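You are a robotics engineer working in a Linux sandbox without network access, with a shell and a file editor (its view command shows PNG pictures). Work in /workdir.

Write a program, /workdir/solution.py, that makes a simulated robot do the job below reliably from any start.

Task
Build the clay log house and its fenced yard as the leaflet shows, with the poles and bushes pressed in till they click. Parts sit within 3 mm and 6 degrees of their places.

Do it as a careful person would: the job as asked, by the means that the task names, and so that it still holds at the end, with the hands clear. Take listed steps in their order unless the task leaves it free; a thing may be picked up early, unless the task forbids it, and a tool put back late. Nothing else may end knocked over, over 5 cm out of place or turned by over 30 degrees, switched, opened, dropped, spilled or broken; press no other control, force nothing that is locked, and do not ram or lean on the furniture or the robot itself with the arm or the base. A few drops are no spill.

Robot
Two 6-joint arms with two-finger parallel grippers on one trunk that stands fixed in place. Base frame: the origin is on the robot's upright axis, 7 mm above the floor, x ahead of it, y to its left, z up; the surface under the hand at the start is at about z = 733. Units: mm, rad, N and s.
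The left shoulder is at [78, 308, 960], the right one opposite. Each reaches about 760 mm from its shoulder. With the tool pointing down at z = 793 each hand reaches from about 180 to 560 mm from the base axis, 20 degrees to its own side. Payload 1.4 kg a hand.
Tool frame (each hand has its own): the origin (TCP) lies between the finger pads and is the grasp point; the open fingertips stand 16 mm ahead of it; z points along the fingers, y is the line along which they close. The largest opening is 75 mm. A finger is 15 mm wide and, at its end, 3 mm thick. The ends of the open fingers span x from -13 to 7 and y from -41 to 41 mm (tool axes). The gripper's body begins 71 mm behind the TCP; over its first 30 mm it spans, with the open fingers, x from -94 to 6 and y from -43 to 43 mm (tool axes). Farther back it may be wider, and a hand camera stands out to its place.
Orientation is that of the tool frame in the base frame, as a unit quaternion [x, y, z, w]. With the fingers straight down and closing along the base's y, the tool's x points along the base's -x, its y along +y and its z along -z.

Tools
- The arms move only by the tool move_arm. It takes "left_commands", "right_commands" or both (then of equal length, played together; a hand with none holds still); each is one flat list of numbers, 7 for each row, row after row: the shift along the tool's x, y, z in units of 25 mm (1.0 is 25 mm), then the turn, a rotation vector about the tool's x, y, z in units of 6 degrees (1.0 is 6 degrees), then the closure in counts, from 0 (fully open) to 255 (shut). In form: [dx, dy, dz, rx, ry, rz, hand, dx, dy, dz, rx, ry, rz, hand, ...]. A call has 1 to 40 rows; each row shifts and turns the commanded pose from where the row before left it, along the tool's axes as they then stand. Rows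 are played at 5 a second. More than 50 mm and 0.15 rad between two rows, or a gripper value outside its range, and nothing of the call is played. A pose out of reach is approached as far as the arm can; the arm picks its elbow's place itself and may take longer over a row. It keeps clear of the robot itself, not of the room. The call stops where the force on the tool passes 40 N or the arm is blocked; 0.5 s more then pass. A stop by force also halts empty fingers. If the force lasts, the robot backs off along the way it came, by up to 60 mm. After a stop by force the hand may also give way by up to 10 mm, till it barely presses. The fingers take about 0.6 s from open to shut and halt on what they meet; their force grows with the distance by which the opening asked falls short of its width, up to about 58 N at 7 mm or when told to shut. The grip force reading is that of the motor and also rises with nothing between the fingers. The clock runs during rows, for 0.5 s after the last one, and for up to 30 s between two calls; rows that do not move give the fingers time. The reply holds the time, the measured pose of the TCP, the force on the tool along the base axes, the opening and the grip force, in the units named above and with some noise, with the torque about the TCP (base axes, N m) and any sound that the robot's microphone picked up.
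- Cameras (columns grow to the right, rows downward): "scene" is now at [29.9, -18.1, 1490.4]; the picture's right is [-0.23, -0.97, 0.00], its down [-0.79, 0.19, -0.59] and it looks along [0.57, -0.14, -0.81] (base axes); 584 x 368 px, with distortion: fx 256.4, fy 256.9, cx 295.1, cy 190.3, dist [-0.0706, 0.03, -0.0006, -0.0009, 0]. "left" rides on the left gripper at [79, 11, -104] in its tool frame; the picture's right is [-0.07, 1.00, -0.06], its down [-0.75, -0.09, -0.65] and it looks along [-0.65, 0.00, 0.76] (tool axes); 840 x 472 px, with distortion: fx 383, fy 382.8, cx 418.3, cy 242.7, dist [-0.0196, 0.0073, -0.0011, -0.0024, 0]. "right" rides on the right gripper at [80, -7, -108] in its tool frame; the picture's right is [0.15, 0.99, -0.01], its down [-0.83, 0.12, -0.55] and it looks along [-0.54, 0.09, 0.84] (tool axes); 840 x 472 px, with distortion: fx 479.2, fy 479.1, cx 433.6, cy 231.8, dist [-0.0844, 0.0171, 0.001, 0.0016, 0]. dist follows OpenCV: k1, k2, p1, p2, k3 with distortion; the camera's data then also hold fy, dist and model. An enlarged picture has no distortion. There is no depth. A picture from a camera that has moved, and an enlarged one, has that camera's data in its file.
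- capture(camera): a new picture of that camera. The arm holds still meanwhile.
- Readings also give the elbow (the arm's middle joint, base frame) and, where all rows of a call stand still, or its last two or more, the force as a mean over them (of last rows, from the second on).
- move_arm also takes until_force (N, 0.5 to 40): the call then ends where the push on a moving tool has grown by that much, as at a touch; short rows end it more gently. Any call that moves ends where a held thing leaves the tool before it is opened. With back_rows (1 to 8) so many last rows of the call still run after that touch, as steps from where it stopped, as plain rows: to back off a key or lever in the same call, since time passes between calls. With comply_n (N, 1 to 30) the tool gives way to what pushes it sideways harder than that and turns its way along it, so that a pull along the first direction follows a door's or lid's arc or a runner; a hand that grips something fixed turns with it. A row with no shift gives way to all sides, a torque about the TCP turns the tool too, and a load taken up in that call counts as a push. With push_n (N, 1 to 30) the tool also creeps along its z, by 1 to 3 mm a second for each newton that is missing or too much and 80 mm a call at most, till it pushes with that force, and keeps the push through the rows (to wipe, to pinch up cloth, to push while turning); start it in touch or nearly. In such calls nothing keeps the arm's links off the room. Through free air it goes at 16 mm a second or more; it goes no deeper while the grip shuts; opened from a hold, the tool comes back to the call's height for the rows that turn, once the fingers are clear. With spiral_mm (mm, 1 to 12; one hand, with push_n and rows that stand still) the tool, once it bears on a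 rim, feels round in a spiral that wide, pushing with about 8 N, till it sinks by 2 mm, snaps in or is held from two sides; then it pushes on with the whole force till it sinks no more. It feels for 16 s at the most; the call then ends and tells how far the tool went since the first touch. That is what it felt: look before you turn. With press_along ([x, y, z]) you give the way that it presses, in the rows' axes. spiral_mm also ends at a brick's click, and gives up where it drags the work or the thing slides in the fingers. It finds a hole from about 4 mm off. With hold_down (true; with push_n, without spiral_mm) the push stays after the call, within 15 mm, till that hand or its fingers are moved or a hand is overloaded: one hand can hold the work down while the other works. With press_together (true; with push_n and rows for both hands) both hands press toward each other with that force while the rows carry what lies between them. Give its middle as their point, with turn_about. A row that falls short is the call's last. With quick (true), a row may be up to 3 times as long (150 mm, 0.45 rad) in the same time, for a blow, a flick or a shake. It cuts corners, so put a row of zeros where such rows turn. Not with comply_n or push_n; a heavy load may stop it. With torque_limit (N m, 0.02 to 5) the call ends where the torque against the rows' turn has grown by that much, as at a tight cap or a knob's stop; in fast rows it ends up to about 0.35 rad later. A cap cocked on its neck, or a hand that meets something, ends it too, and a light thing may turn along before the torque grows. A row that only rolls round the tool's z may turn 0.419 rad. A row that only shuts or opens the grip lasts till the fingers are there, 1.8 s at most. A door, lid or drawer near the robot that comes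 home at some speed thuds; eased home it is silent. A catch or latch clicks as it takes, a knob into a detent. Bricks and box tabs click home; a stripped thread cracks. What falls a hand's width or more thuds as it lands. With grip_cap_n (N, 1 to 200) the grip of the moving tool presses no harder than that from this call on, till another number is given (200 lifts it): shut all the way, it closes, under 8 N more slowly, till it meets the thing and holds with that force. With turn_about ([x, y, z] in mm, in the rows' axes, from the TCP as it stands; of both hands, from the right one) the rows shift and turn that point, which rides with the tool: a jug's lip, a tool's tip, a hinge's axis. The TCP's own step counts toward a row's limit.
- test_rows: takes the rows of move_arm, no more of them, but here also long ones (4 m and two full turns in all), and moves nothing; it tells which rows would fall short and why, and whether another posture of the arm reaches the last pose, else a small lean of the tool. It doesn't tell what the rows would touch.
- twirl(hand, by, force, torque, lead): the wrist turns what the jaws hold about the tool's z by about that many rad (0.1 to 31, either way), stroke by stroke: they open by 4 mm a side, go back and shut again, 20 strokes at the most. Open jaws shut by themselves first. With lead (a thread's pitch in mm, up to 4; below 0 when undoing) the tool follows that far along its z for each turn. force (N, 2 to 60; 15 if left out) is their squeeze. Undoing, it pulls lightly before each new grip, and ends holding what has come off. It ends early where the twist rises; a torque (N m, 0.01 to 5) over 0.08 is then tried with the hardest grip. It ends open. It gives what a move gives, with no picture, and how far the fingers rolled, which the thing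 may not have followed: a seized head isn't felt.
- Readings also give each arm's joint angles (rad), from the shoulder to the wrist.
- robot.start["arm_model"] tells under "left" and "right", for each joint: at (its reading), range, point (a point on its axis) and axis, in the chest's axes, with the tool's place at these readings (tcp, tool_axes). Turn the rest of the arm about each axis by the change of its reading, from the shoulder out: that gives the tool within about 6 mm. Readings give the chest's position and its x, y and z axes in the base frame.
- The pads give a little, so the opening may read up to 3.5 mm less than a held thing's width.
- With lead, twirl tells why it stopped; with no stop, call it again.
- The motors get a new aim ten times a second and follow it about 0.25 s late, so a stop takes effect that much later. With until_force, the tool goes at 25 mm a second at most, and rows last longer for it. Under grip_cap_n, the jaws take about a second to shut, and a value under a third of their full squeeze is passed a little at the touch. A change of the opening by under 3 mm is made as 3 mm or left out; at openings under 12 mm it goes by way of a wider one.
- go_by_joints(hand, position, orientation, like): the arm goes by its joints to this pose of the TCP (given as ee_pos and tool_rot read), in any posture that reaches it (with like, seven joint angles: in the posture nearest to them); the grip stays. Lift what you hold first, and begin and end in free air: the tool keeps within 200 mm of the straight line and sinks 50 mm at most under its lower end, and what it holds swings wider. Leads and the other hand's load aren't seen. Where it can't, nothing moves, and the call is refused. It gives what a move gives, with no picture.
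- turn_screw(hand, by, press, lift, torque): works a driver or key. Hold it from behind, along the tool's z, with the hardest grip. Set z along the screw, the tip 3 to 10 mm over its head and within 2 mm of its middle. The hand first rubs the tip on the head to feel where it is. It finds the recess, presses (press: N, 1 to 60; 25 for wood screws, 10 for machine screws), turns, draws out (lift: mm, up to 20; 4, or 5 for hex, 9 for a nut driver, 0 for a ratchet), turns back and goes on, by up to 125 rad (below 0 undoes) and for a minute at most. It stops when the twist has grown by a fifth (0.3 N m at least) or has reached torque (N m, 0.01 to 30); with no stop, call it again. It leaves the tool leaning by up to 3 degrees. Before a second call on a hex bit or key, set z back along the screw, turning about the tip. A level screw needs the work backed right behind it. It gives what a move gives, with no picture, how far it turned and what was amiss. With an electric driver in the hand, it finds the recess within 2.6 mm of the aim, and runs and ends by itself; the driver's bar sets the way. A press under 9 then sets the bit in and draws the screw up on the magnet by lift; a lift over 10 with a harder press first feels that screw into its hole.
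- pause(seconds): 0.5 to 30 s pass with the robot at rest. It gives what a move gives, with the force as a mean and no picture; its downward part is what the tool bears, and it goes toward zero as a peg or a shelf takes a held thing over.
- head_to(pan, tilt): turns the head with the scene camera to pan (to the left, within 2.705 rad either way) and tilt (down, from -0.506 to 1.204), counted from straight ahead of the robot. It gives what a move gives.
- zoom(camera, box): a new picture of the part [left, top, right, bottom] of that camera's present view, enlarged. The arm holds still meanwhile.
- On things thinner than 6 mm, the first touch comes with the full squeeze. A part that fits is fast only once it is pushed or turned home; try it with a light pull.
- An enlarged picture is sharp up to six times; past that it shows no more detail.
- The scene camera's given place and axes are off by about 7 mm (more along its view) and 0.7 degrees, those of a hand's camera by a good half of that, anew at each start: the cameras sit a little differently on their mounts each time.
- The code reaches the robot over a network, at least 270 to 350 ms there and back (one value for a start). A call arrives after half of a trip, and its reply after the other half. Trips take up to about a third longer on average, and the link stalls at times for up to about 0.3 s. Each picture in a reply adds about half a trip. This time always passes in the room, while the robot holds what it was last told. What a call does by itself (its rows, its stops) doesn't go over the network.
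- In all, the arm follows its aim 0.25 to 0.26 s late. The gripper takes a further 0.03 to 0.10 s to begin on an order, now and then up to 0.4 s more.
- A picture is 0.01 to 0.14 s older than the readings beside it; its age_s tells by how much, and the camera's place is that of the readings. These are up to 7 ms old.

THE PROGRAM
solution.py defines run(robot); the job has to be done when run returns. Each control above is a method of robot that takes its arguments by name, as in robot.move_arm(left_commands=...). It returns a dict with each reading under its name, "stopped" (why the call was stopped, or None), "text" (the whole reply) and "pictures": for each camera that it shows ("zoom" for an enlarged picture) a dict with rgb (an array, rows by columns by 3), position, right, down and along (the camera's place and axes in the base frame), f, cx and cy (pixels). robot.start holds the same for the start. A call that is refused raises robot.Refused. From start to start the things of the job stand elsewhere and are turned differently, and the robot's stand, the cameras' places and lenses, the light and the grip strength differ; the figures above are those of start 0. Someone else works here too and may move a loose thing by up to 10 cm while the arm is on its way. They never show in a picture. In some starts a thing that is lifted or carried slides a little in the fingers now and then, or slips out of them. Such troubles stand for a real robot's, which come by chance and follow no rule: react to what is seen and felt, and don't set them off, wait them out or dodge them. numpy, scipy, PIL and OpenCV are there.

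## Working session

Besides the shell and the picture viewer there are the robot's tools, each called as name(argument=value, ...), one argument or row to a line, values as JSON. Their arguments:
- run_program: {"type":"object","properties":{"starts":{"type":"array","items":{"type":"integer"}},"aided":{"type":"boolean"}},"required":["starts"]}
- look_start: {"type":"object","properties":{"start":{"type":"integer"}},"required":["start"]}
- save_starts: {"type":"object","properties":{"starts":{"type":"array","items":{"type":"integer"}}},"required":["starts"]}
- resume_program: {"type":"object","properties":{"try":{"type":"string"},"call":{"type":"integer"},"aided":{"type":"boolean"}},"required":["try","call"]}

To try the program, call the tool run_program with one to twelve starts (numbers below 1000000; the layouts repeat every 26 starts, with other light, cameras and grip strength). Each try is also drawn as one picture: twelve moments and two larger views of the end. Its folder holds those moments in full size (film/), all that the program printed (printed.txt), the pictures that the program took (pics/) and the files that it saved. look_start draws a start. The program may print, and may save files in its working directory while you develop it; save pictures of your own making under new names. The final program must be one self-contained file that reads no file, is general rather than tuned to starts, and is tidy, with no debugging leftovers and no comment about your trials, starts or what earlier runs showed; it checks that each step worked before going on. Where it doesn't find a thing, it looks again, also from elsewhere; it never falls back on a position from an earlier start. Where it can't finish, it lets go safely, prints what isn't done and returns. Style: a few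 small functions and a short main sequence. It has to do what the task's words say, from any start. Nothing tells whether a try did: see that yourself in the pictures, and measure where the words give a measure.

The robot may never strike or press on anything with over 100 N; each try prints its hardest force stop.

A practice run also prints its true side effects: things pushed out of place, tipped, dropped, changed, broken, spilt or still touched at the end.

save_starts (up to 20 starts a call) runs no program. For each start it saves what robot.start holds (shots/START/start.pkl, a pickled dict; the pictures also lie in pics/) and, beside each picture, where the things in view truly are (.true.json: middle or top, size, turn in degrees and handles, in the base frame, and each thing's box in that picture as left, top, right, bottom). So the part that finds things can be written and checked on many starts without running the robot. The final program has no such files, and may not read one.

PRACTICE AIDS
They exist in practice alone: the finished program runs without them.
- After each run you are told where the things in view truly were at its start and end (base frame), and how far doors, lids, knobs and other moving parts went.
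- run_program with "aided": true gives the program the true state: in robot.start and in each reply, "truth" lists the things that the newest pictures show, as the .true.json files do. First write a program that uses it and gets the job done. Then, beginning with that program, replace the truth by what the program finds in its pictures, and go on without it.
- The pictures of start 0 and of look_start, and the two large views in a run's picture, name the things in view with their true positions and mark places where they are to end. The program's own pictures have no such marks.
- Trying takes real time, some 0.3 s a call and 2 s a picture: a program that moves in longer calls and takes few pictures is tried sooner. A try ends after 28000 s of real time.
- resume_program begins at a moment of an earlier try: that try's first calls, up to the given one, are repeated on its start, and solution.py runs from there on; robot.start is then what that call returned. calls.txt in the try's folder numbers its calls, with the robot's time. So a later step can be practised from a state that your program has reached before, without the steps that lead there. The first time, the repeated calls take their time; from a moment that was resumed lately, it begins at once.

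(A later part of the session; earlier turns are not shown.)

```bash
cd /workdir && wc -l src/*.py && cat src/j_boards.py src/k_main.py
```

```text
    85 src/a_geometry.py
   182 src/b_parts.py
   250 src/c_views.py
   163 src/d_outlines.py
   285 src/e_arm.py
   307 src/f_survey.py
   428 src/g_plans.py
   343 src/h_hands.py
   143 src/i_fitting.py
   197 src/j_boards.py
   205 src/k_main.py
  2588 total


# ---------------------------------------------------------------- bringing things within reach

FIRM_HANDLES = {  # what a board may be dragged by, and by how many mm off its middle the grip keeps it from turning
    'dowel': 12, 'pole': 12, **dict.fromkeys(WALLS, 70)}
RACK_HANDLES = {**FIRM_HANDLES, 'short fence': 25, 'long fence': 25, 'door': 70}


def fetch(choose):
    """Takes a part by the hold that is chosen, and chosen again after a close look at it."""
    examined = []
    while True:
        hold = choose()
        if (hold.arm, hold.part) in examined:
            hold.arm.take(hold.part, hold.grip)
            return hold
        hold.arm.examine(hold.part, hold.grip)
        hold.part.pose = levelled(hold.part)
        examined.append((hold.arm, hold.part))


def way_aside(scene, hands, part, lanes, ghosts=()):
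    """The easiest way to lay a part down outside these lanes, and clear of things that are yet to come, or None."""
    holds = takings(hands, scene.things, part)
    return holds and way_to_rest(holds, resting_places(scene, part, lanes), Obstacles([*scene.things, *ghosts], part))


def clear_lanes(scene, hands, shifts):
    """Takes away what lies in the way of the boards, or only half on one."""
    def choose():
        hold = way_aside(scene, hands, part, lanes, ghosts)
        if not hold:
            raise Stuck(f'the {part.kind} cannot be laid aside')
        return hold

    lanes = [footprint([board], [10 * unit(way), way], 25 if board is scene.lawn else 12) for board, way in shifts]
    ghosts = [Thing(thing.kind, shift(*way) @ thing.pose) for board, way in shifts for thing in scene.riders(board)]
    for part in list(scene.parts):
        if scene.on_table(part) and overlap(lanes[0], footprint([part])):
            DBG('===== aside', part.kind)
            try:
                hold = fetch(choose)
                hold.arm.lay_down(hold.pose)
            except Stuck as stuck:
                print(stuck)


def best_pull(scene, hands, board, way):
    """The hold by which a board is dragged farthest on its way without turning much, and that stretch of the way."""
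    things, options, radius = scene.things, [], norm(HALVES[board.kind]) / 1.8
    askew, handles = scene.way_home(board)[1], FIRM_HANDLES if board is scene.lawn else RACK_HANDLES
    for handle in things:
        inside = (abs(apply(inv(board.pose), handle.pose[:3, 3])) < (*HALVES[board.kind], RACK_TOP + 3)).all()
        if inside and handle.kind in handles and handle.pose[2, 2] > 0.98:
            lever = np.cross(handle.pose[:3, 3] - board.pose[:3, 3], (*unit(way), 0))[2]
            unchecked = np.copysign(max(abs(lever) - handles[handle.kind], 1), lever)
            rate = np.degrees(unchecked / (radius ** 2 + lever ** 2))
            stretch = unit(way) * np.clip((askew + 13 * np.sign(rate)) / rate, 0, norm(way))
            holds = carried(all_holds(hands, handle), [handle.pose], Obstacles(things, handle))
            holds = carried(holds, [shift(*stretch) @ handle.pose], Obstacles(scene.fixtures)) * int(norm(stretch) > 12)
            gain = norm(stretch) - abs(askew - rate * norm(stretch))
            options += [(gain - 2 * hold.cost, hold, stretch) for hold in holds]
    if not options:
        raise Stuck(f'the {board.kind} cannot be dragged')
    return best_first(options)[0][1:]


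def shove(hand, board, way):
    """Moves a board with the fingers that are on it, then looks where it has got to."""
    start, heavy = hand.pose, overlap(footprint([board], [way]), footprint([hand.scene.lawn]))
    hand.haul(way, *(11, 22) if board.kind == 'lawn' else (4, min(9 + 3 * hand.scene.setbacks + 12 * heavy, 22)))
    DBG('hauled', way, difference(hand.pose, start), hand.reply[hand.name + '_wrist_force'])
    hand.scene.move(board, shift(*(hand.pose - start)[:2, 3]) @ board.pose)
    hand.let_go()
    hand.park()
    hand.scene.track(board)


def drag(scene, hands, board, way):
    (_, hand, grip, handle, _), stretch = best_pull(scene, hands, board, way)
    DBG('===== drag', board.kind, way, hand.name, handle.kind, stretch)
    if board is scene.lawn:
        hand.other.give_way()
        hand.travel(backed(handle.pose @ grip.pose, 50))
        if not (hand.lawn_view(handle) or scene.setbacks or scene.built):
            raise Lost('the lawn is not where it was')
    else:
        hand.examine(handle, grip)
    hand.grasp(handle, grip)
    shove(hand, board, stretch)


def bring_near(scene, hands):
    """Drags the lawn and the racks till the arms reach all that they have to, as a look over the table confirms."""
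    for count in range(12):
        if count and not arrangement(scene, hands):
            scene.survey()
        if not (shifts := arrangement(scene, hands)):
            return
        DBG('arrangement', [(board.kind, way.round()) for board, way in shifts])
        free = [hand for hand in hands if not hand.load]
        clear_lanes(scene, free, shifts)
        drag(scene, free, *shifts[0])
    scene.survey()


def pushings(scene, hands, thing, edge, way, beyond):
    """The holds in which shut fingers come down behind a point of a thing's edge and push it this way."""
    spots = {lean: edge @ shift(-16 - lean / 5) @ turn('y', lean) for lean in (0, 20, 35)}
    holds = [Hold(lean / 4, hand, Grip(fingers_at(spots[lean], yaw, pitch), 0, 0, 0), thing, None)
             for hand, lean, yaw, pitch in product(hands, spots, (-135, -90, 90, 135, 180), PITCHES)]
    for gone, obstacles in ((0 * way, Obstacles(scene.things)), (14 * unit(way), Obstacles(scene.things, thing)),
                            (way, Obstacles(beyond, thing))):
        holds = carried(holds, [shift(*gone) @ thing.pose], obstacles, 50)
    return holds


def nudges(scene, hands, part):
    """Ways in which shut fingers may push a part to where it can be taken, or else nearer: cost, hold, way."""
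    others, level = [thing for thing in scene.things if thing is not part], scene.support(part.middle)
    for bearing, length in product(range(0, 360, 20), (25, 50)):
        course = shift(*part.middle[:2], level + 4) @ turn('z', bearing)
        way, points = length * course[:2, 0], apply(inv(course), part.points)
        moved = Thing(part.kind, shift(*way) @ part.pose)
        if scene.support(moved.middle) == level and Obstacles(others).gaps(moved.points + (0, 0, 8)).min() > 0:
            costs = [hold.cost for hold in takings(hands, others, moved, any_grips)]
            cost = min(costs + [norm(moved.middle - nearer(hands, part).shoulder)])
            edge = inv(part.pose) @ course @ shift(points[abs(points[:, 1]) < 10, 0].min())
            for hold in pushings(scene, hands, part, edge, way + 14 * unit(way), others):
                yield cost + hold.cost, hold, way


def nudge(scene, hands):
    """Pushes the part last dealt with to where it can be taken, if it is hemmed in or too far off."""
    part, laden = scene.latest, any(hand.load for hand in hands)
    if part in scene.parts and not laden and not takings(hands, scene.things, part, any_grips):
        for _, (_, hand, grip, *_), way in cheapest_first(nudges(scene, hands, part))[:1]:
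            DBG('===== nudge', part.kind, way)
            hand.lower(part.pose @ grip.pose, 0)
            hand.haul(way + 14 * unit(way), 1, 6)
            hand.let_go()
            part.pose = shift(*way) @ part.pose
            if not hand.seek(part):
                raise Lost(f'the {part.kind} is not where it was pushed')


def lane_is_free(scene, board, way):
    """Whether a board can go this way without meeting another, paper or cloth; each setback makes it less choosy.

    A rack may push the lawn along for a short way, if that lies squarely ahead.
    """
    margin = 10 * (board is not scene.lawn and not scene.setbacks)
    ground, lane = (footprint([board], [(0, 0), end], margin) for end in ((0, 0), way + 12 * unit(way)))
    ahead = unit(way) @ unit((scene.lawn.pose - board.pose)[:2, 3]) > max(0.95 - 0.15 * scene.setbacks, 0.1)
    yields = ahead and norm(way) < 70 and lane_is_free(scene, scene.lawn, way)
    others = {*scene.racks, board if yields else scene.lawn} - {board}
    paper = sum(scene.paper_in(footprint([Thing(board.kind, pose)])) for pose in (board.pose, scene.homes[board.kind]))
    return (scene.paper_in(footprint([board], [(0, 0), way])) < paper + 300 + 500 * scene.setbacks
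            and not any(overlap(lane, footprint([other]), ground) for other in others))


def pushes_home(scene, hands, board):
    """Ways in which shut fingers may push a board by an edge toward where it lay: cost, hold, way."""
    miss, askew = scene.way_home(board)
    beyond = scene.fixtures + scene.racks if board is scene.lawn else scene.things
    for quarter, share in product(range(4), (1, 0.7, 0.4)):
        inward, half = turn('z', 90 * quarter), HALVES[board.kind][quarter % 2]
        course = (board.pose @ inward)[:2, 0]
        way = share * np.clip(miss @ course, 0, 150) * course
        if norm(way) > 14 and lane_is_free(scene, board, way):
            aside = np.clip(askew * 100 / (norm(way) + 30), -half / 3, half / 3)
            edge = inward @ shift(-half, -aside, scene.height + 4 - board.pose[2, 3])
            for hold in pushings(scene, hands, board, edge, way, beyond):
                yield hold.cost - norm(way), hold, way + 8 * course


def put_racks_back(scene, hands):
    """Pushes the racks to where they lay; the lawn is pushed back first while it is in their way."""
    for _ in range(20):
        ways = {rack: scene.way_home(rack)[0] for rack in scene.racks}
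        astray = [rack for rack in scene.racks if norm(ways[rack]) > min(32 + 3 * scene.setbacks, 44)]
        DBG('===== back', [(rack.kind, scene.way_home(rack)) for rack in astray])
        if not astray:
            return
        barred, near = (any(overlap(footprint([rack], [(0, 0), ways[rack]], margin), footprint([scene.lawn]))
                            for rack in astray) for margin in (0, 70))
        choices = (cheapest_first(chain(*(pushes_home(scene, hands, board) for board in boards)))
                   for boards in ([scene.lawn] * barred, astray, [scene.lawn] * near))
        if not (pushes := next(filter(None, choices), None)):
            break
        _, (_, hand, grip, board, _), way = pushes[0]
        DBG('===== push', board.kind, way)
        hand.lower(board.pose @ grip.pose, 0)
        shove(hand, board, way)
        scene.track(scene.lawn)
    raise Stuck('the racks are not back in their places')

# ---------------------------------------------------------------- the job

def ways_on(scene, hands, part, seats):
    """Holds by which a part that cannot go straight to its seat is laid down more handily, freed or passed on."""
    obstacles, holds = Obstacles(scene.things, part), takings(hands, scene.things, part)
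    onward = carried(all_holds(hands, part), seats, obstacles)
    if part.kind in (STANDING if scene.setbacks > 1 else LYING) and holds and onward:
        yield way_to_rest(holds, resting_places(scene, part, []), obstacles, onward)
    for tilt in range(51, int(np.degrees(np.arccos(0.999 * part.pose[2, 2]))) - 25, 20) if part.kind == 'bush' else ():
        places = resting_places(scene, part, [], ball_lying(tilt))
        yield way_to_rest(takings(hands, scene.things, part, any_grips), places, obstacles)
    hemmed_in = not takings(hands, scene.things, part, any_grips, 3)
    movable = STANDING if hemmed_in else LYING
    for other in scene.parts:
        if other is not part and other.kind in movable and norm(other.middle - part.middle) < 130:
            rest = [thing for thing in scene.things if thing is not other]
            freed = takings(hands, rest, part, any_grips) if hemmed_in else moves(hands, rest, [part], seats)
            yield freed and way_aside(scene, hands, other, [footprint([part], margin=60)])


def next_move(scene, hands, kind, seats):
    """The hold by which to take the next part, strays on the lawn first; it has no pose if it has to be changed."""
    parts = scene.riders(scene.lawn) or [part for part in scene.parts if part.kind == kind]
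    wanted = [part for part in parts if part.kind == kind]
    if not parts:
        raise Lost(f'no {kind} is in sight')
    roundabout = [ways_on(scene, hands, part, seats) for part in wanted]
    for hold in chain(moves(hands, scene.things, wanted, seats), *roundabout):
        if hold:
            return hold
    for give, part in product((0, 3, 6), parts):
        holds, scene.latest = takings(hands, scene.things, part, any_grips, give), part
        passing = part in wanted and way_across(hands, holds, seats, Obstacles(scene.things, part))
        if passing or holds and (part not in wanted or part.pose[2, 2] < 0.9 or scene.setbacks > 5):
            return (passing or holds)[0]._replace(pose=None)
    raise Stuck(f'no {kind} can be brought to its place')


def hand_over(scene, giver, hold):
    DBG('===== pass', giver.name, untwist(hold.pose))
    giver.error = np.eye(4)
    hold.arm.park()
    giver.travel(giver.holding(hold.pose))
    part = scene.latest = giver.held
    scene.parts.append(part)
    try:
        hold.arm.examine(part, hold.grip)
        hold.arm.take(part, hold.grip, giver)
    finally:
        scene.parts = [other for other in scene.parts if other is not part]


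def resting_hold(scene, hand, seats=()):
    """A way to lay down a hand's load: upright, flat, or as it hangs; best where it can be passed on to a seat."""
    kind, obstacles = hand.load.kind, Obstacles(scene.things)
    rests = [pose for rest in attitudes(kind, FALLEN[kind], 360) for pose in turns_of(kind, rest)]
    flat = min(rests, key=lambda rest: (rest @ hand.true_grip.pose)[2, 2])
    hanging = grounded(kind, DOWN @ hand.load.pose)
    onward = [hold for hold in all_holds(scene.hands, hand.held, any_grips) if seats and hold.grip.cost < 5
              and from_above(flat @ hold.grip.pose) and way_across(scene.hands, [hold], seats, obstacles)]
    for attitude, further in [(None, [])] * (kind in STANDING) + [(flat, onward), (flat, []), (hanging, [])]:
        if hold := way_to_rest([hand.hold], resting_places(scene, hand.held, [], attitude), obstacles, further):
            return hold
    raise Stuck(f'there is no room for the {kind}')


def onward_hold(scene, hands, kind, seats):
    """Passes the load from hand to hand till it can be set into its seat; gives that hold, or one to lay it down."""
    for passes in range(4):
        giver, obstacles = next(hand for hand in hands if hand.load), Obstacles(scene.things)
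        if giver.load.kind != kind:
            break
        if any(grip.pose is giver.grip.pose for grip in grips_for(kind)):
            for hold in carried([giver.hold], seats, obstacles):
                return hold
        if passes == 3 or not (passing := way_across(hands, [giver.hold], seats, obstacles)):
            break
        hand_over(scene, giver, passing[1])
    return resting_hold(scene, giver, seats * (giver.load.kind == kind))


def place_part(scene, hands, kind, place):
    for _ in range(5):
        seats = turns_of(kind, scene.lawn.pose @ place)
        hold = None if any(hand.load for hand in hands) else fetch(lambda: next_move(scene, hands, kind, seats))
        if hold is None or hold.pose is None:
            hold = onward_hold(scene, hands, kind, seats)
        DBG('fetched', hold.part.kind, hold.arm.name, hold.cost)
        if any(hold.pose is seat for seat in seats):
            fitting = Fitting(hold.arm, hold.pose)
            fitting.insert()
            fitting.release()
            scene.built.append((kind, place))
            return
        hold.arm.lay_down(hold.pose)
    raise Stuck(f'the {kind} does not come to lie handily')


def withdraw(scene, hands, wanted=()):
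    """Takes the hands out of the way; they keep only a part of a wanted kind."""
    for hand in sorted(hands, key=lambda hand: (bool(hand.load), hand.opening < 75)):
        if hand.load:
            hand.note(hand.robot.pause(seconds=1))
            if hand.width < hand.grip.width - 4:
                scene.latest, hand.load = hand.held, None
                scene.parts.append(scene.latest)
        if hand.load:
            hand.lift(shift(z=60) @ hand.pose)
            if hand.load.kind not in wanted:
                hand.lay_down(resting_hold(scene, hand).pose)
        elif hand.opening < 75:
            hand.let_go()
        hand.give_way()


def look_again(scene, hands):
    """Looks for the part last dealt with, then over the whole table, and from the hands for what is still missing."""
    kept = [part for part in scene.parts if part is scene.latest]
    scene.phantoms = [] if scene.missing else scene.phantoms[-2:]
    if kept and (scene.latest.misses > 1 or not nearer(hands, scene.latest).seek(scene.latest)):
        scene.phantoms.append(kept.pop())
    for hand in hands:
        hand.park()
    scene.survey(kept)
    for (x, y, distance, bearing), hand in product(((430, -170, 410, 25), (200, -450, 370, -120)), hands[::-1]):
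        if scene.missing and not hand.load:
            with suppress(Stuck):
                hand.scout(np.array([x, y * hand.side, scene.height]), distance, bearing * hand.side)


def persist(scene, hands, action, *details):
    """Tries a step several times, and tells if it worked.

    After a trouble it withdraws the hands and looks anew; after the same one again, it also takes the part anew.
    """
    troubles = []
    for attempt in range(TRIES):
        try:
            scene.setbacks = attempt
            if attempt:
                withdraw(scene, hands, details[:troubles.count(troubles[-1]) % 2])
                look_again(scene, hands)
            if attempt and action is place_part:
                (bring_near if attempt % 2 else nudge)(scene, hands)
            action(scene, hands, *details)
            scene.margin, scene.phantoms = 15, []
            return True
        except Trouble as trouble:
            print(f'{trouble}; looking again')
            troubles.append(str(trouble))
            TROUBLE(trouble)
            CKPT(scene, hands)
            scene.margin = min(scene.margin + 10 * isinstance(trouble, Stuck), 45)
    with suppress(Trouble):
        withdraw(scene, hands)
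    return False


def set_up(robot, hands, pan):
    """Raises and calibrates the arms, and looks over the table."""
    for hand in hands:
        hand.rise()
    head = Head(robot, pan)
    lawn = Lawn(head)
    calibrate(hands, head, lawn)
    scene = Scene(head, hands, lawn)
    for hand, other in zip(hands, hands[::-1]):
        hand.scene, hand.other = scene, other
    scene.survey()
    scene.homes = {board.kind: board.pose for board in (lawn, *scene.racks)}
    return scene


def find_work(robot, hands):
    """Sets up, if need be again with the head turned otherwise; gives the scene or None."""
    for pan in (0, 0, 0.2, -0.2):
        try:
            return set_up(robot, hands, pan)
        except Trouble as trouble:
            print(f'{trouble}; looking again')
    return None


def run(robot):
    if RESUME: scene, hands = RESTORE(robot)
    else:
        hands = [Hand(robot, 'left'), Hand(robot, 'right')]
        scene = find_work(robot, hands)
    if scene is None:
        print('Nothing is built.')
        return
    STATE['scene'] = scene
    CKPT(scene, hands)
    if not scene.built:
        persist(scene, hands, bring_near)
    for kind, place in list(chain(*STEPS))[len(scene.built):]:
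        CKPT(scene, hands)
        DBG('=====', kind)
        if not persist(scene, hands, place_part, kind, place):
            print('Not built:', ', '.join(KIT[len(scene.built):]))
            return
    CKPT(scene, hands)
    if not persist(scene, hands, put_racks_back):
        print('The racks are not back in their places.')
```

```bash
cd /workdir && cat src/g_plans.py
```

```text
# ---------------------------------------------------------------- keeping clear

FACETS = unit(np.array([(x, y, z) for x, y, z in product((-3, 0, 3), (-3, 0, 3), (-4, 0, 4))
                        if 0 < np.count_nonzero((x, y, z)) < 3], float))


@lru_cache(None)
def extents(kind):
    return (np.vstack(pieces_of(kind, np.eye(4))) @ FACETS.T).max(0)


@lru_cache(None)
def hand_balls(opening):
    """Middles and radii of balls that fill the fingers, the gripper's body and the camera."""
    balls = [(-44, 0, -140, 45), (*CAMERA, 30), (35, 0, -125, 25), *product((-62, -26), (-32, 32), [-100], [36])]
    for z, side in product((14.5, 11, 7, 2, -4, -11, -19, -28, -38, -50), (-1, 1)):
        radius, back = np.interp(z, (-60, 16), (12.5, 1.5)), np.interp(z, (-60, -32, 16), (-94, -50, -6))
        balls += [(x, side * (opening / 2 + radius), z, radius) for x in np.linspace(back + radius, 7 - radius, 5)]
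    return np.array(balls)


def arm_balls(arm, angles, *openings):
    balls, links = np.vstack([hand_balls(round(opening)) for opening in openings]), arm.links(angles)
    limbs, elbow = np.insert(np.linspace(links[:-1], links[1:], 5)[1:].reshape(-1, 3), 3, 45, 1), (*links[1], 82)
    return np.vstack([np.c_[apply(arm.forward(angles), balls[:, :3]), balls[:, 3]], limbs, elbow])


def hand_pieces(tool, width):
    """The fingers and the gripper's body, for hiding in pictures."""
    finger = np.vstack([block((back, 7), (0, thick), (z,)) for back, thick, z in ((-7, 3, 16), (-50, 17, -32))])
    root = np.vstack([finger[4:], block((-94, 7), (0, 28), (-60, -75))])
    jaws = [(piece + (0, width / 2 + 0.5, 0)) * (1, side, 1) for piece in (finger, root) for side in (-1, 1)]
    return [apply(tool, piece) for piece in (*jaws, block((-94, 6), (-45, 45), (-71, -110)))]


def cut_off(piece, heights):
    """What of a convex piece lies over a plane, given its corners' heights over that."""
    over, under = heights > 0, heights <= 0
    shares = heights[over, None] / (heights[over, None] - heights[under])
    return np.vstack([piece[over], *piece[over, None] + shares[..., None] * (piece[under] - piece[over, None])])


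def screens(thing, others, eye):
    """What of the other things may stand between a thing and an eye."""
    corners, eye, found = np.vstack(pieces_of(thing.kind, np.eye(4))), apply(inv(thing.pose), eye), []
    for piece, axis in product(all_pieces(others), np.vstack([np.eye(3), -np.eye(3)])):
        level = (corners @ axis).max()
        heights = apply(inv(thing.pose), piece) @ axis - level
        if eye @ axis > level and heights.max() > 0:
            found.append(cut_off(piece, heights))
    return found


def gap_between(balls, others):
    return (norm(balls[:, None, :3] - others[:, :3], axis=2) - balls[:, 3:] - others[:, 3]).min(1)


class Obstacles:
    """Things, each wrapped in a few planes; they may be taken to give by some mm."""

    def __init__(self, things, left_out=None, give=0):
        self.planes = np.array([np.c_[FACETS, give - extents(thing.kind)] @ inv(thing.pose)
                                for thing in things if thing is not left_out])

    def gaps(self, points):
        return (self.planes @ np.insert(points, 3, 1, 1).T).max(1).min(0)

    def clearance(self, balls):
        """The least gap to any ball; the large ones have to keep farther off."""
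        return (self.gaps(balls[:, :3]) - 1.25 * balls[:, 3]).min()

    def bear(self, part):
        """Whether a part touches something without being sunk in it."""
        return self.gaps(np.vstack(part.pieces)).min() < 7 and (self.gaps(part.points + (0, 0, 4)) < -1).mean() < 0.3


# ---------------------------------------------------------------- choosing grips

GRIPS = {  # thickness, height of the fingertips, and their places along the part
    'lower side wall': (11, 18, (0, -15, 15)), 'window wall': (11, 10, (0, -15, 15)), 'gable': (11, 38, (0, -14, 14)),
    'plain end wall': (11, 19, (0, -20, 20)), 'doorway wall': (11, 19, (-21, 21)), 'door': (6, 11, (0,)),
    'short fence': (6.4, 9, (0,)), 'long fence': (6.4, 6, (-11, 11)), 'pole': (12, 36, (0,)), 'dowel': (4, 22, (0,)),
    'beam': (10, 1.5, (0, -10, 10)), 'roof half': (12, 49.5, (0, -10, 10)), 'bush': (22, 12, (0,))}
ALONG, UPWARD = turn('z', 90), turn('x', 90)
PINCHES = {  # more places for the fingers, to lift a part that has fallen over and to pass it on; they close along y
    'lower side wall': [(spot @ UPWARD, 36) for spot in pair(17, 0, 18)],
    'window wall': [(spot @ UPWARD, 27) for spot in pair(17, 0, 13.5)],
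    **dict.fromkeys(('plain end wall', 'doorway wall'), [(spot @ UPWARD, 36) for spot in pair(24, 0, 18)]),
    'gable': [(shift(z=31) @ UPWARD, 62), *((spot, 11) for spot in pair(28, 0, 18))],
    'door': [(shift(z=-3) @ ALONG, 20), (shift(z=19) @ ALONG, 20), (shift(z=9) @ UPWARD, 34)],
    'short fence': [(shift(z=12) @ ALONG, 47), *((spot @ UPWARD, 39) for spot in pair(19, 0, 11.5))],
    'long fence': [(spot @ UPWARD, width) for x, z, width in ((36, 11.5, 39), (12, 15.5, 24))
                   for spot in pair(x, 0, z)],
    'pole': [(shift(z=z), 12) for z in (9, 26)],
    'beam': [(spot, 10) for spot in pair(28, 0, 5)],
    'roof half': [(spot, width) for side in (-1, 1) for middle in [shift(0, side * 36, 21) @ turn('x', -side * 37)]
                  for spot, width in ((middle @ ALONG, 50), (middle @ UPWARD, 5))],
    'bush': [(BALL_MIDDLE @ turn('z', yaw), 22) for yaw in range(0, 180, 30)]}
ROUND, CLICKING, LYING = ('pole', 'bush', 'dowel'), ('pole', 'bush'), ('beam', 'roof half', 'bush')
PITCHES = (-30, -20, -10, 0, 10, 20, 30, 38, 46, 53)
DOOR_PITCHES = (10, 13, 16)  # at which the fingers fit between the dowels


class Grip:
    """The tool's pose in a part's frame, the width that it holds, and how much less sure it is than the best."""

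    def __init__(self, pose, width, cost, spare=16, approach=None):
        self.pose, self.width, self.opening, self.cost = pose, width, min(width + spare, 75), cost
        self.approach = approach or self  # how the tool stands before the fingers shut

    @cached_property
    def narrow(self):
        """The same with the fingers opened less, for tight places."""
        return Grip(self.pose, self.width, self.cost + 5, 6)

    @cached_property
    def headroom(self):
        """How far the fingertips stay above the part's foot."""
        return apply(self.pose, block((-6, 7), (-self.width / 2 - 3, self.width / 2 + 3), [16]))[:, 2].min()


def fingers_at(spot, yaw, pitch, beyond=0):
    """The tool's pose when it comes from above at this yaw and pitch, with the fingertips so far beyond a spot."""
    return spot @ turn('z', yaw) @ turn('y', -pitch) @ DOWN @ shift(z=beyond - 16)


def backed(tool, distance):
    """The pose from which the fingers come to this one: from above if they slide in that way, or else from behind."""
    return shift(z=distance) @ tool if abs(tool[2, 1]) < 0.2 and tool[2, 2] < -0.5 else tool @ shift(z=-distance)


Hold = namedtuple('Hold', 'cost arm grip part pose')  # an arm with a grip on a part that is in this pose


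@lru_cache(None)
def grips_for(kind):
    width, height, offsets = GRIPS[kind]
    if kind == 'bush':
        return [Grip(fingers_at(inv(ball_lying()) @ shift(z=height), yaw, pitch, 3.8) @ shift(x=-1.8), width, 0)
                for yaw in range(0, 360, 15) for pitch in PITCHES]
    grips = [Grip(fingers_at(turn('z', yaw) @ shift(offset, 0, height + abs(pitch) / 12), 0, pitch), width, rank)
             for yaw in range(0, 360, 30 if kind in ROUND else 180)
             for pitch in (DOOR_PITCHES if kind == 'door' else PITCHES) for rank, offset in enumerate(offsets)]
    if kind == 'roof half':
        grips += [Grip(fingers_at(shift(0, y, 42 - 0.75 * abs(y)), yaw, pitch), 50, 8 + abs(y) / 10)
                  for y, yaw, pitch in product((-30, 0, 30), (-90, 90), PITCHES)]
    return grips


@lru_cache(None)
def any_grips(kind):
    """The grips and the pinches, wide and narrow."""
    pinches = [Grip(fingers_at(spot, yaw, pitch, 4.5 - 2.5 * abs(np.sin(np.radians(2 * pitch)))), width, 1)
               for (spot, width), yaw, pitch in product(PINCHES[kind], (0, 180), range(-180, 180, 15))]
    body = np.insert(marks(kind), 3, 2.5, 1)
    grips = grips_for(kind) + [grip for grip in pinches if gap_between(body, finger_balls(grip)).min() > 0]
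    return grips + [grip.narrow for grip in grips]


@lru_cache(None)
def slanted_grips(kind):
    """Grips approached at a slant, which reaches farther: a wall that stands free tips into line as they shut."""
    def approach(grip, slant):
        tips = apply(grip.pose, (0, 0, 16))
        depth = marks(kind)[:, 2].max() - 5 - tips[2]
        pivot, spare = shift(*tips + (0, 0, depth / 2)), 13 + depth * abs(slant) / 60
        pose = pivot @ turn('x', slant) @ inv(pivot) @ grip.pose
        return Grip(shift(z=max(0, 2 - Grip(pose, grip.width + spare, 0).headroom)) @ pose, grip.width, 0, spare)

    return [Grip(grip.pose, grip.width, grip.cost, approach=approach(grip, side * slant))
            for grip, side, slant in product(grips_for(kind), (-1, 1), (15, 25, 32, 39, 46))]


@lru_cache(None)
def finger_balls(grip):
    """The room that a hand takes up on its way to a grip."""
    balls = hand_balls(round(grip.opening))
    return np.vstack([np.c_[apply(grip.pose @ shift(z=-back), balls[:, :3]), balls[:, 3]] for back in (0, 40)])


def turns_of(kind, pose):
    """The poses that come to the same as this one."""
    step = 30 if kind in ROUND else 360 if kind == 'roof half' else 180
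    return [pose @ turn('z', yaw) for yaw in range(0, 360, step)]


def from_above(tool, leaning=22):
    return tool[2, 2] < -0.5 and abs(tool[2, 1]) < np.sin(np.radians(leaning))


def awkwardness(arm, kind, pose, grip, obstacles, leaning=22):
    """How hard it is to come down to a grip on a part in this pose; infinite where it cannot be done."""
    tool = pose @ grip.pose
    poses, (pitch, lean) = [tool, backed(tool, 50)], np.degrees(np.arcsin(-tool[2, :2].clip(-1, 1)))
    slack = arm.slack(tool) if from_above(tool, leaning) else -1
    cramped = 0
    if kind in CLICKING and np.isclose(pose[2, 2], 1):  # the command for a firm push lies nearer to the trunk
        slack, cramped = min(slack, apply(tool, CAMERA)[0] - 255), max(0, 5 - grip.headroom)
    if slack < 0 or cramped > 2 or arm.slack(poses[1]) < 0:
        return np.inf
    there, before = (arm.inverse(pose) for pose in poses)
    balls = np.vstack([arm_balls(arm, there, grip.width, grip.opening), arm_balls(arm, before, grip.opening)])
    clearance = obstacles.clearance(balls + (0, 0, 4, 0))
    if clearance < 1:
        return np.inf
    return max(0, 25 - slack) / 5 + max(0, 5 - clearance) + cramped + ((pitch - 8) / 25) ** 2 + abs(lean) / 5


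def cheapest_first(options):
    return sorted((option for option in options if option[0] < np.inf), key=lambda option: option[0])


def all_holds(arms, part, grips=grips_for):
    """Every arm with every grip; after repeated setbacks their costs are varied, so that others get their turn."""
    setbacks = max(0, arms[0].scene.setbacks - 1)
    lots = np.random.default_rng(setbacks)
    return [Hold(grip.cost + setbacks * lots.random(), arm, grip, part, part.pose)
            for arm in arms for grip in grips(part.kind)]


def carried(holds, poses, obstacles, leaning=22):
    """Those of the holds that also work with the part in one of these poses, the easiest first."""
    found = []
    for hold in holds:
        costs = [awkwardness(hold.arm, hold.part.kind, pose, hold.grip, obstacles, leaning) for pose in poses]
        found.append(hold._replace(cost=hold.cost + min(costs), pose=poses[np.argmin(costs)]))
    return cheapest_first(found)


def takings(arms, things, part, grips=grips_for, give=0):
    """The holds by which a part can be lifted from where it is; a lying one only seems to be sunk in the ground."""
    scene, obstacles = arms[0].scene, Obstacles(things, part, give)
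    if obstacles.gaps(np.vstack([part.points + (0, 0, height) for height in (16, 30, 45)])).min() < -3:
        return []
    lowest = min(np.vstack(part.pieces), key=lambda point: point[2])
    pose = shift(z=np.clip(scene.support(lowest) - lowest[2], 0, 7) * (part.pose[2, 2] < 0.5)) @ part.pose
    holds = carried(all_holds(arms, part, grips), [pose], obstacles, 22 if part.kind in ROUND else 50)
    if holds or not (part.kind in WALLS and pose[2, 2] > 0.98 and scene.on_table(part)):
        return holds
    holds = all_holds(arms, part, slanted_grips)
    costs = [hold.cost + awkwardness(hold.arm, None, pose, hold.grip.approach, obstacles, 50) for hold in holds]
    return cheapest_first(hold._replace(cost=cost) for hold, cost in zip(holds, costs))


def moves(arms, things, parts, targets):
    """The ways to take one of the parts to one of the targets, the easiest first."""
    return cheapest_first(chain(*(carried(takings(arms, things, part), targets, Obstacles(things, part))
                                  for part in parts)))


MEETINGS = np.array([shift(x, y, 970) @ turn('z', yaw) @ turn('x', roll)
                     for roll, x, y, yaw in product((0, -35, 35), (430, 340), (0, -130, 130), range(0, 360, 15))])


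@lru_cache(None)
def meeting_slacks(arm, grip):
    return np.array([min(arm.slack(tool), arm.slack(backed(tool, 50)), 40)
                     if tool[2, 2] < 0.3 and tool[0, 2] > -0.5 else 0 for tool in MEETINGS @ grip.pose])


def meeting(holds, obstacles):
    """A pose of the part in which two hands can have these holds on it at once, or None."""
    def apart(balls):
        return gap_between(*(some * (1, 1, 1, 1.2) for some in balls)).min() > 3

    if apart(finger_balls(hold.grip) for hold in holds):
        slacks = np.minimum(*(meeting_slacks(hold.arm, hold.grip) for hold in holds))
        for _, pose in best_first(zip(slacks[slacks > 15], MEETINGS[slacks > 15]))[:9:4]:
            balls = [np.vstack([arm_balls(arm, arm.inverse(backed(pose @ grip.pose, back)), opening)
                                for back, opening in ((0, grip.opening), (25, grip.opening), (50, 75))])
                     for _, arm, grip, *_ in holds]
            if apart(balls) and obstacles.clearance(np.vstack(balls)) > 10:
                return pose
    return None


def passings(holds, onward, obstacles):
    """Ways to pass a part from one of the holds to an onward one, which has the meeting's pose; the easiest first."""
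    for hold, other in sorted(product(holds, onward), key=lambda two: two[0].cost + two[1].cost):
        giving = hold._replace(grip=hold.grip.narrow)
        if hold.arm is not other.arm and (pose := meeting((giving, other), obstacles)) is not None:
            yield hold, other._replace(pose=pose)


def way_across(arms, holds, seats, obstacles):
    """The first passing from hand to hand on a way from one of the holds to a seat, or None. A bush is too small."""
    if not holds or holds[0].part.kind == 'bush':
        return None
    onward = carried(all_holds(arms, holds[0].part), seats, obstacles)
    for passing in passings(holds, onward, obstacles):
        return passing
    between = [hold for hold in all_holds(arms, holds[0].part, any_grips) if hold.grip.cost < 5 and onward]
    firsts = passings(holds[:12], between, obstacles)
    return next((two for two in firsts if any(passings(two[1:], onward, obstacles))), None)


# ---------------------------------------------------------------- choosing places

def footprint(things, ways=((0, 0),), margin=0):
    """The ground that things cover at these shifts and between them."""
    corners = np.vstack(all_pieces(things))[:, :2].astype(np.float32)
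    offsets = np.array(ways)[:, None] + margin * FACETS[:, :2]
    return cv2.convexHull((cv2.convexHull(corners) + offsets.reshape(-1, 2)).reshape(-1, 2).astype(np.float32))


def overlap(ground, other, before=None):
    """Whether two pieces of ground overlap, or do so more than the first did before."""
    earlier = 0 if before is None else cv2.intersectConvexConvex(before, other)[0]
    return cv2.intersectConvexConvex(ground, other)[0] > earlier + 150


def resting_places(scene, part, lanes, attitude=None):
    """Poses, each with a cost, in which a part lies free on the table or the yard rack, outside these lanes."""
    def corners(ground):
        return scene.plan.project(np.insert(ground[:, 0], 2, scene.height, 1)).round().astype(np.int32)

    free, found = (scene.table > scene.paper).astype(np.uint8), []
    others = [other for other in [scene.lawn, scene.racks[0], *scene.parts] if other is not part]
    for ground in [*lanes, *(footprint([other]) for other in others)]:
        cv2.fillConvexPoly(free, corners(ground), 0)
    cv2.polylines(free, [corners(footprint(scene.racks[1:]))], True, 0, 3)
    room = cv2.distanceTransform(free, cv2.DIST_L2, 3)
    spots = np.array(list(product(range(240, 600, 15), range(-600, 601, 15), [scene.height])))
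    if attitude is None:
        attitude = ball_lying() if part.kind == 'bush' else np.eye(4)
    for yaw in range(0, 360, 30):
        rest = turn('z', yaw) @ attitude
        rooms = sample(room, scene.plan.project(spots[:, None] + apply(rest, marks(part.kind)) * (1, 1, 0))).min(1)
        costs = (45 - rooms).clip(0) / 8 + norm(spots - part.pose[:3, 3], axis=1) / 150
        found += [(cost, shift(*spot[:2], scene.support(spot)) @ rest)
                  for cost, spot in zip(costs[rooms > 12], spots[rooms > 12])]
    return cheapest_first(found)


def way_to_rest(holds, places, obstacles, onward=None):
    """The easiest way to lay a part down at one of the places, or None; an onward hold has to work from there."""
    best, holds = [], [hold for hold in holds if places and from_above(places[0][1] @ hold.grip.pose)]
    for cost, pose in places:
        if best and cost + holds[0].cost > best[0].cost - 3:
            break
        near = [[hold for hold in group if 170 < norm((pose[:3, 3] - hold.arm.shoulder)[:2]) < 520][:40]
                for group in (holds, onward or [])]
        there = carried(near[0], [pose], obstacles)[:1] if near[1] or not onward else []
        further = carried(near[1], [pose], obstacles) if there and onward else []
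        if there and (further or not onward):
            cost += further[0].cost - onward[0].cost if onward else 0
            best = cheapest_first([*best, there[0]._replace(cost=there[0].cost + cost)])
    return best[0] if best else None


def overreach(arm, kind, pose, ways):
    """By how many mm a part is too far off for an arm, roughly, at each of these shifts."""
    sight = pose[:2, 3] + ways - arm.shoulder[:2]
    lengthwise = 0.7 if kind in ROUND else (unit(sight) @ pose[:2, 0]) ** 2
    return norm(sight, axis=1) - 480 - 75 * lengthwise


def nearer(arms, thing):
    return min(arms, key=lambda arm: norm(thing.pose[:3, 3] - arm.shoulder))


def handy(scene, arm, kind, poses, others, limit):
    """Whether an arm holds a part with ease in one of these poses."""
    obstacles = Obstacles(scene.fixtures + others)
    return any(grip.cost + awkwardness(arm, kind, pose, grip, obstacles) < limit * 15 / scene.margin
               for grip in grips_for(kind) for pose in poses)


def lawn_ways(scene, arms):
    """Shifts of the lawn, the best first, each with its cost: the arms should reach the places of their parts."""
    ways = np.vstack([(0, 0), list(product(range(310, 450, 10), range(-140, 180, 10))) - scene.lawn.pose[:2, 3]])
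    excess, house, fine = [np.full(len(ways), -scene.margin)], scene.house, True
    for kind, place in list(chain(*STEPS))[len(scene.built):]:
        pose = scene.lawn.pose @ place
        source = next((part for part in scene.parts if part.kind == kind == 'bush'), scene.racks[kind not in WALLS])
        excess += [overreach(nearer(arms, source), kind, pose, ways), 255 - pose[0, 3] - ways[:, 0]]
        fine = fine and handy(scene, nearer(arms, source), kind, turns_of(kind, pose), house, 1.5)
        house.append(Thing(kind, pose))
    return rated_ways(ways, np.max(excess, 0) + scene.margin, fine)


def rack_ways(scene, arms, rack):
    """Shifts of a rack, the best first, each with its cost: its parts should come within reach."""
    arm, parts = nearer(arms, rack), scene.riders(rack)
    ways = np.array(list(product(range(-200, 41, 10), range(-120, 121, 10))))
    points = apply(rack.pose @ shift(z=-RACK_TOP), marks('wall rack')) + np.insert(ways, 2, 0, 1)[:, None]
    overhang = (sample(1 - scene.table, scene.plan.project(points), 1) + (points[..., 0] < 215)).sum(1)
    swept = np.array([scene.paper_in(footprint([rack], [(0, 0), way])) for way in ways])
    ways = ways[(overhang <= overhang[~ways.any(1)]) & (swept < swept.min() + 800)]
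    excess = [overreach(arm, part.kind, part.pose, ways) + scene.margin - 30 for part in parts]
    fine = all(handy(scene, arm, part.kind, [part.pose], [rack], 4) for part in parts)
    return rated_ways(ways, 2 * np.max([np.zeros(len(ways)), *excess], 0), fine)


def rated_ways(ways, excess, fine):
    """A board that is fine where it lies may stay at no cost; very short ways are left out."""
    lengths = norm(ways, axis=1)
    costs = np.where(lengths > 0, excess + lengths / 20 + 8, excess * (not fine))
    return sorted((cost, tuple(way)) for cost, way in zip(costs, ways) if not 0 < norm(way) < 20)


def arrangement(scene, arms):
    """The shifts that bring the lawn and the racks within reach, in an order in which they do not meet."""
    def swept(board, *ways):
        return cv2.convexHull(np.vstack([grounds[board] + np.float32(way) for way in ways]))

    def meet(way, rack, own, first):
        onset, beyond = 15 * unit(np.array(way)), own + 15 * unit(np.array(own))
        return (any(way) and overlap(swept(lawn, onset, way), swept(rack, own if first else (0, 0)))
                or any(own) and overlap(swept(rack, beyond - own, beyond), swept(lawn, (0, 0) if first else way)))

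    lawn, best, least = scene.lawn, [], np.inf
    grounds = {board: footprint([board]) for board in (lawn, *scene.racks)}
    options = {rack: rack_ways(scene, arms, rack) for rack in scene.racks}
    for total, way in lawn_ways(scene, arms):
        if total >= least:
            break
        moves = [(lawn, way)]
        for rack in scene.racks:
            for (cost, own), first in product(options[rack], (False, True)):
                if not meet(way, rack, own, first):
                    moves.insert(0 if first else len(moves), (rack, own))
                    total += cost
                    break
        if len(moves) == 3 and total < least:
            best, least = moves, total
    return [(board, np.array(way)) for board, way in best if any(way)]
```

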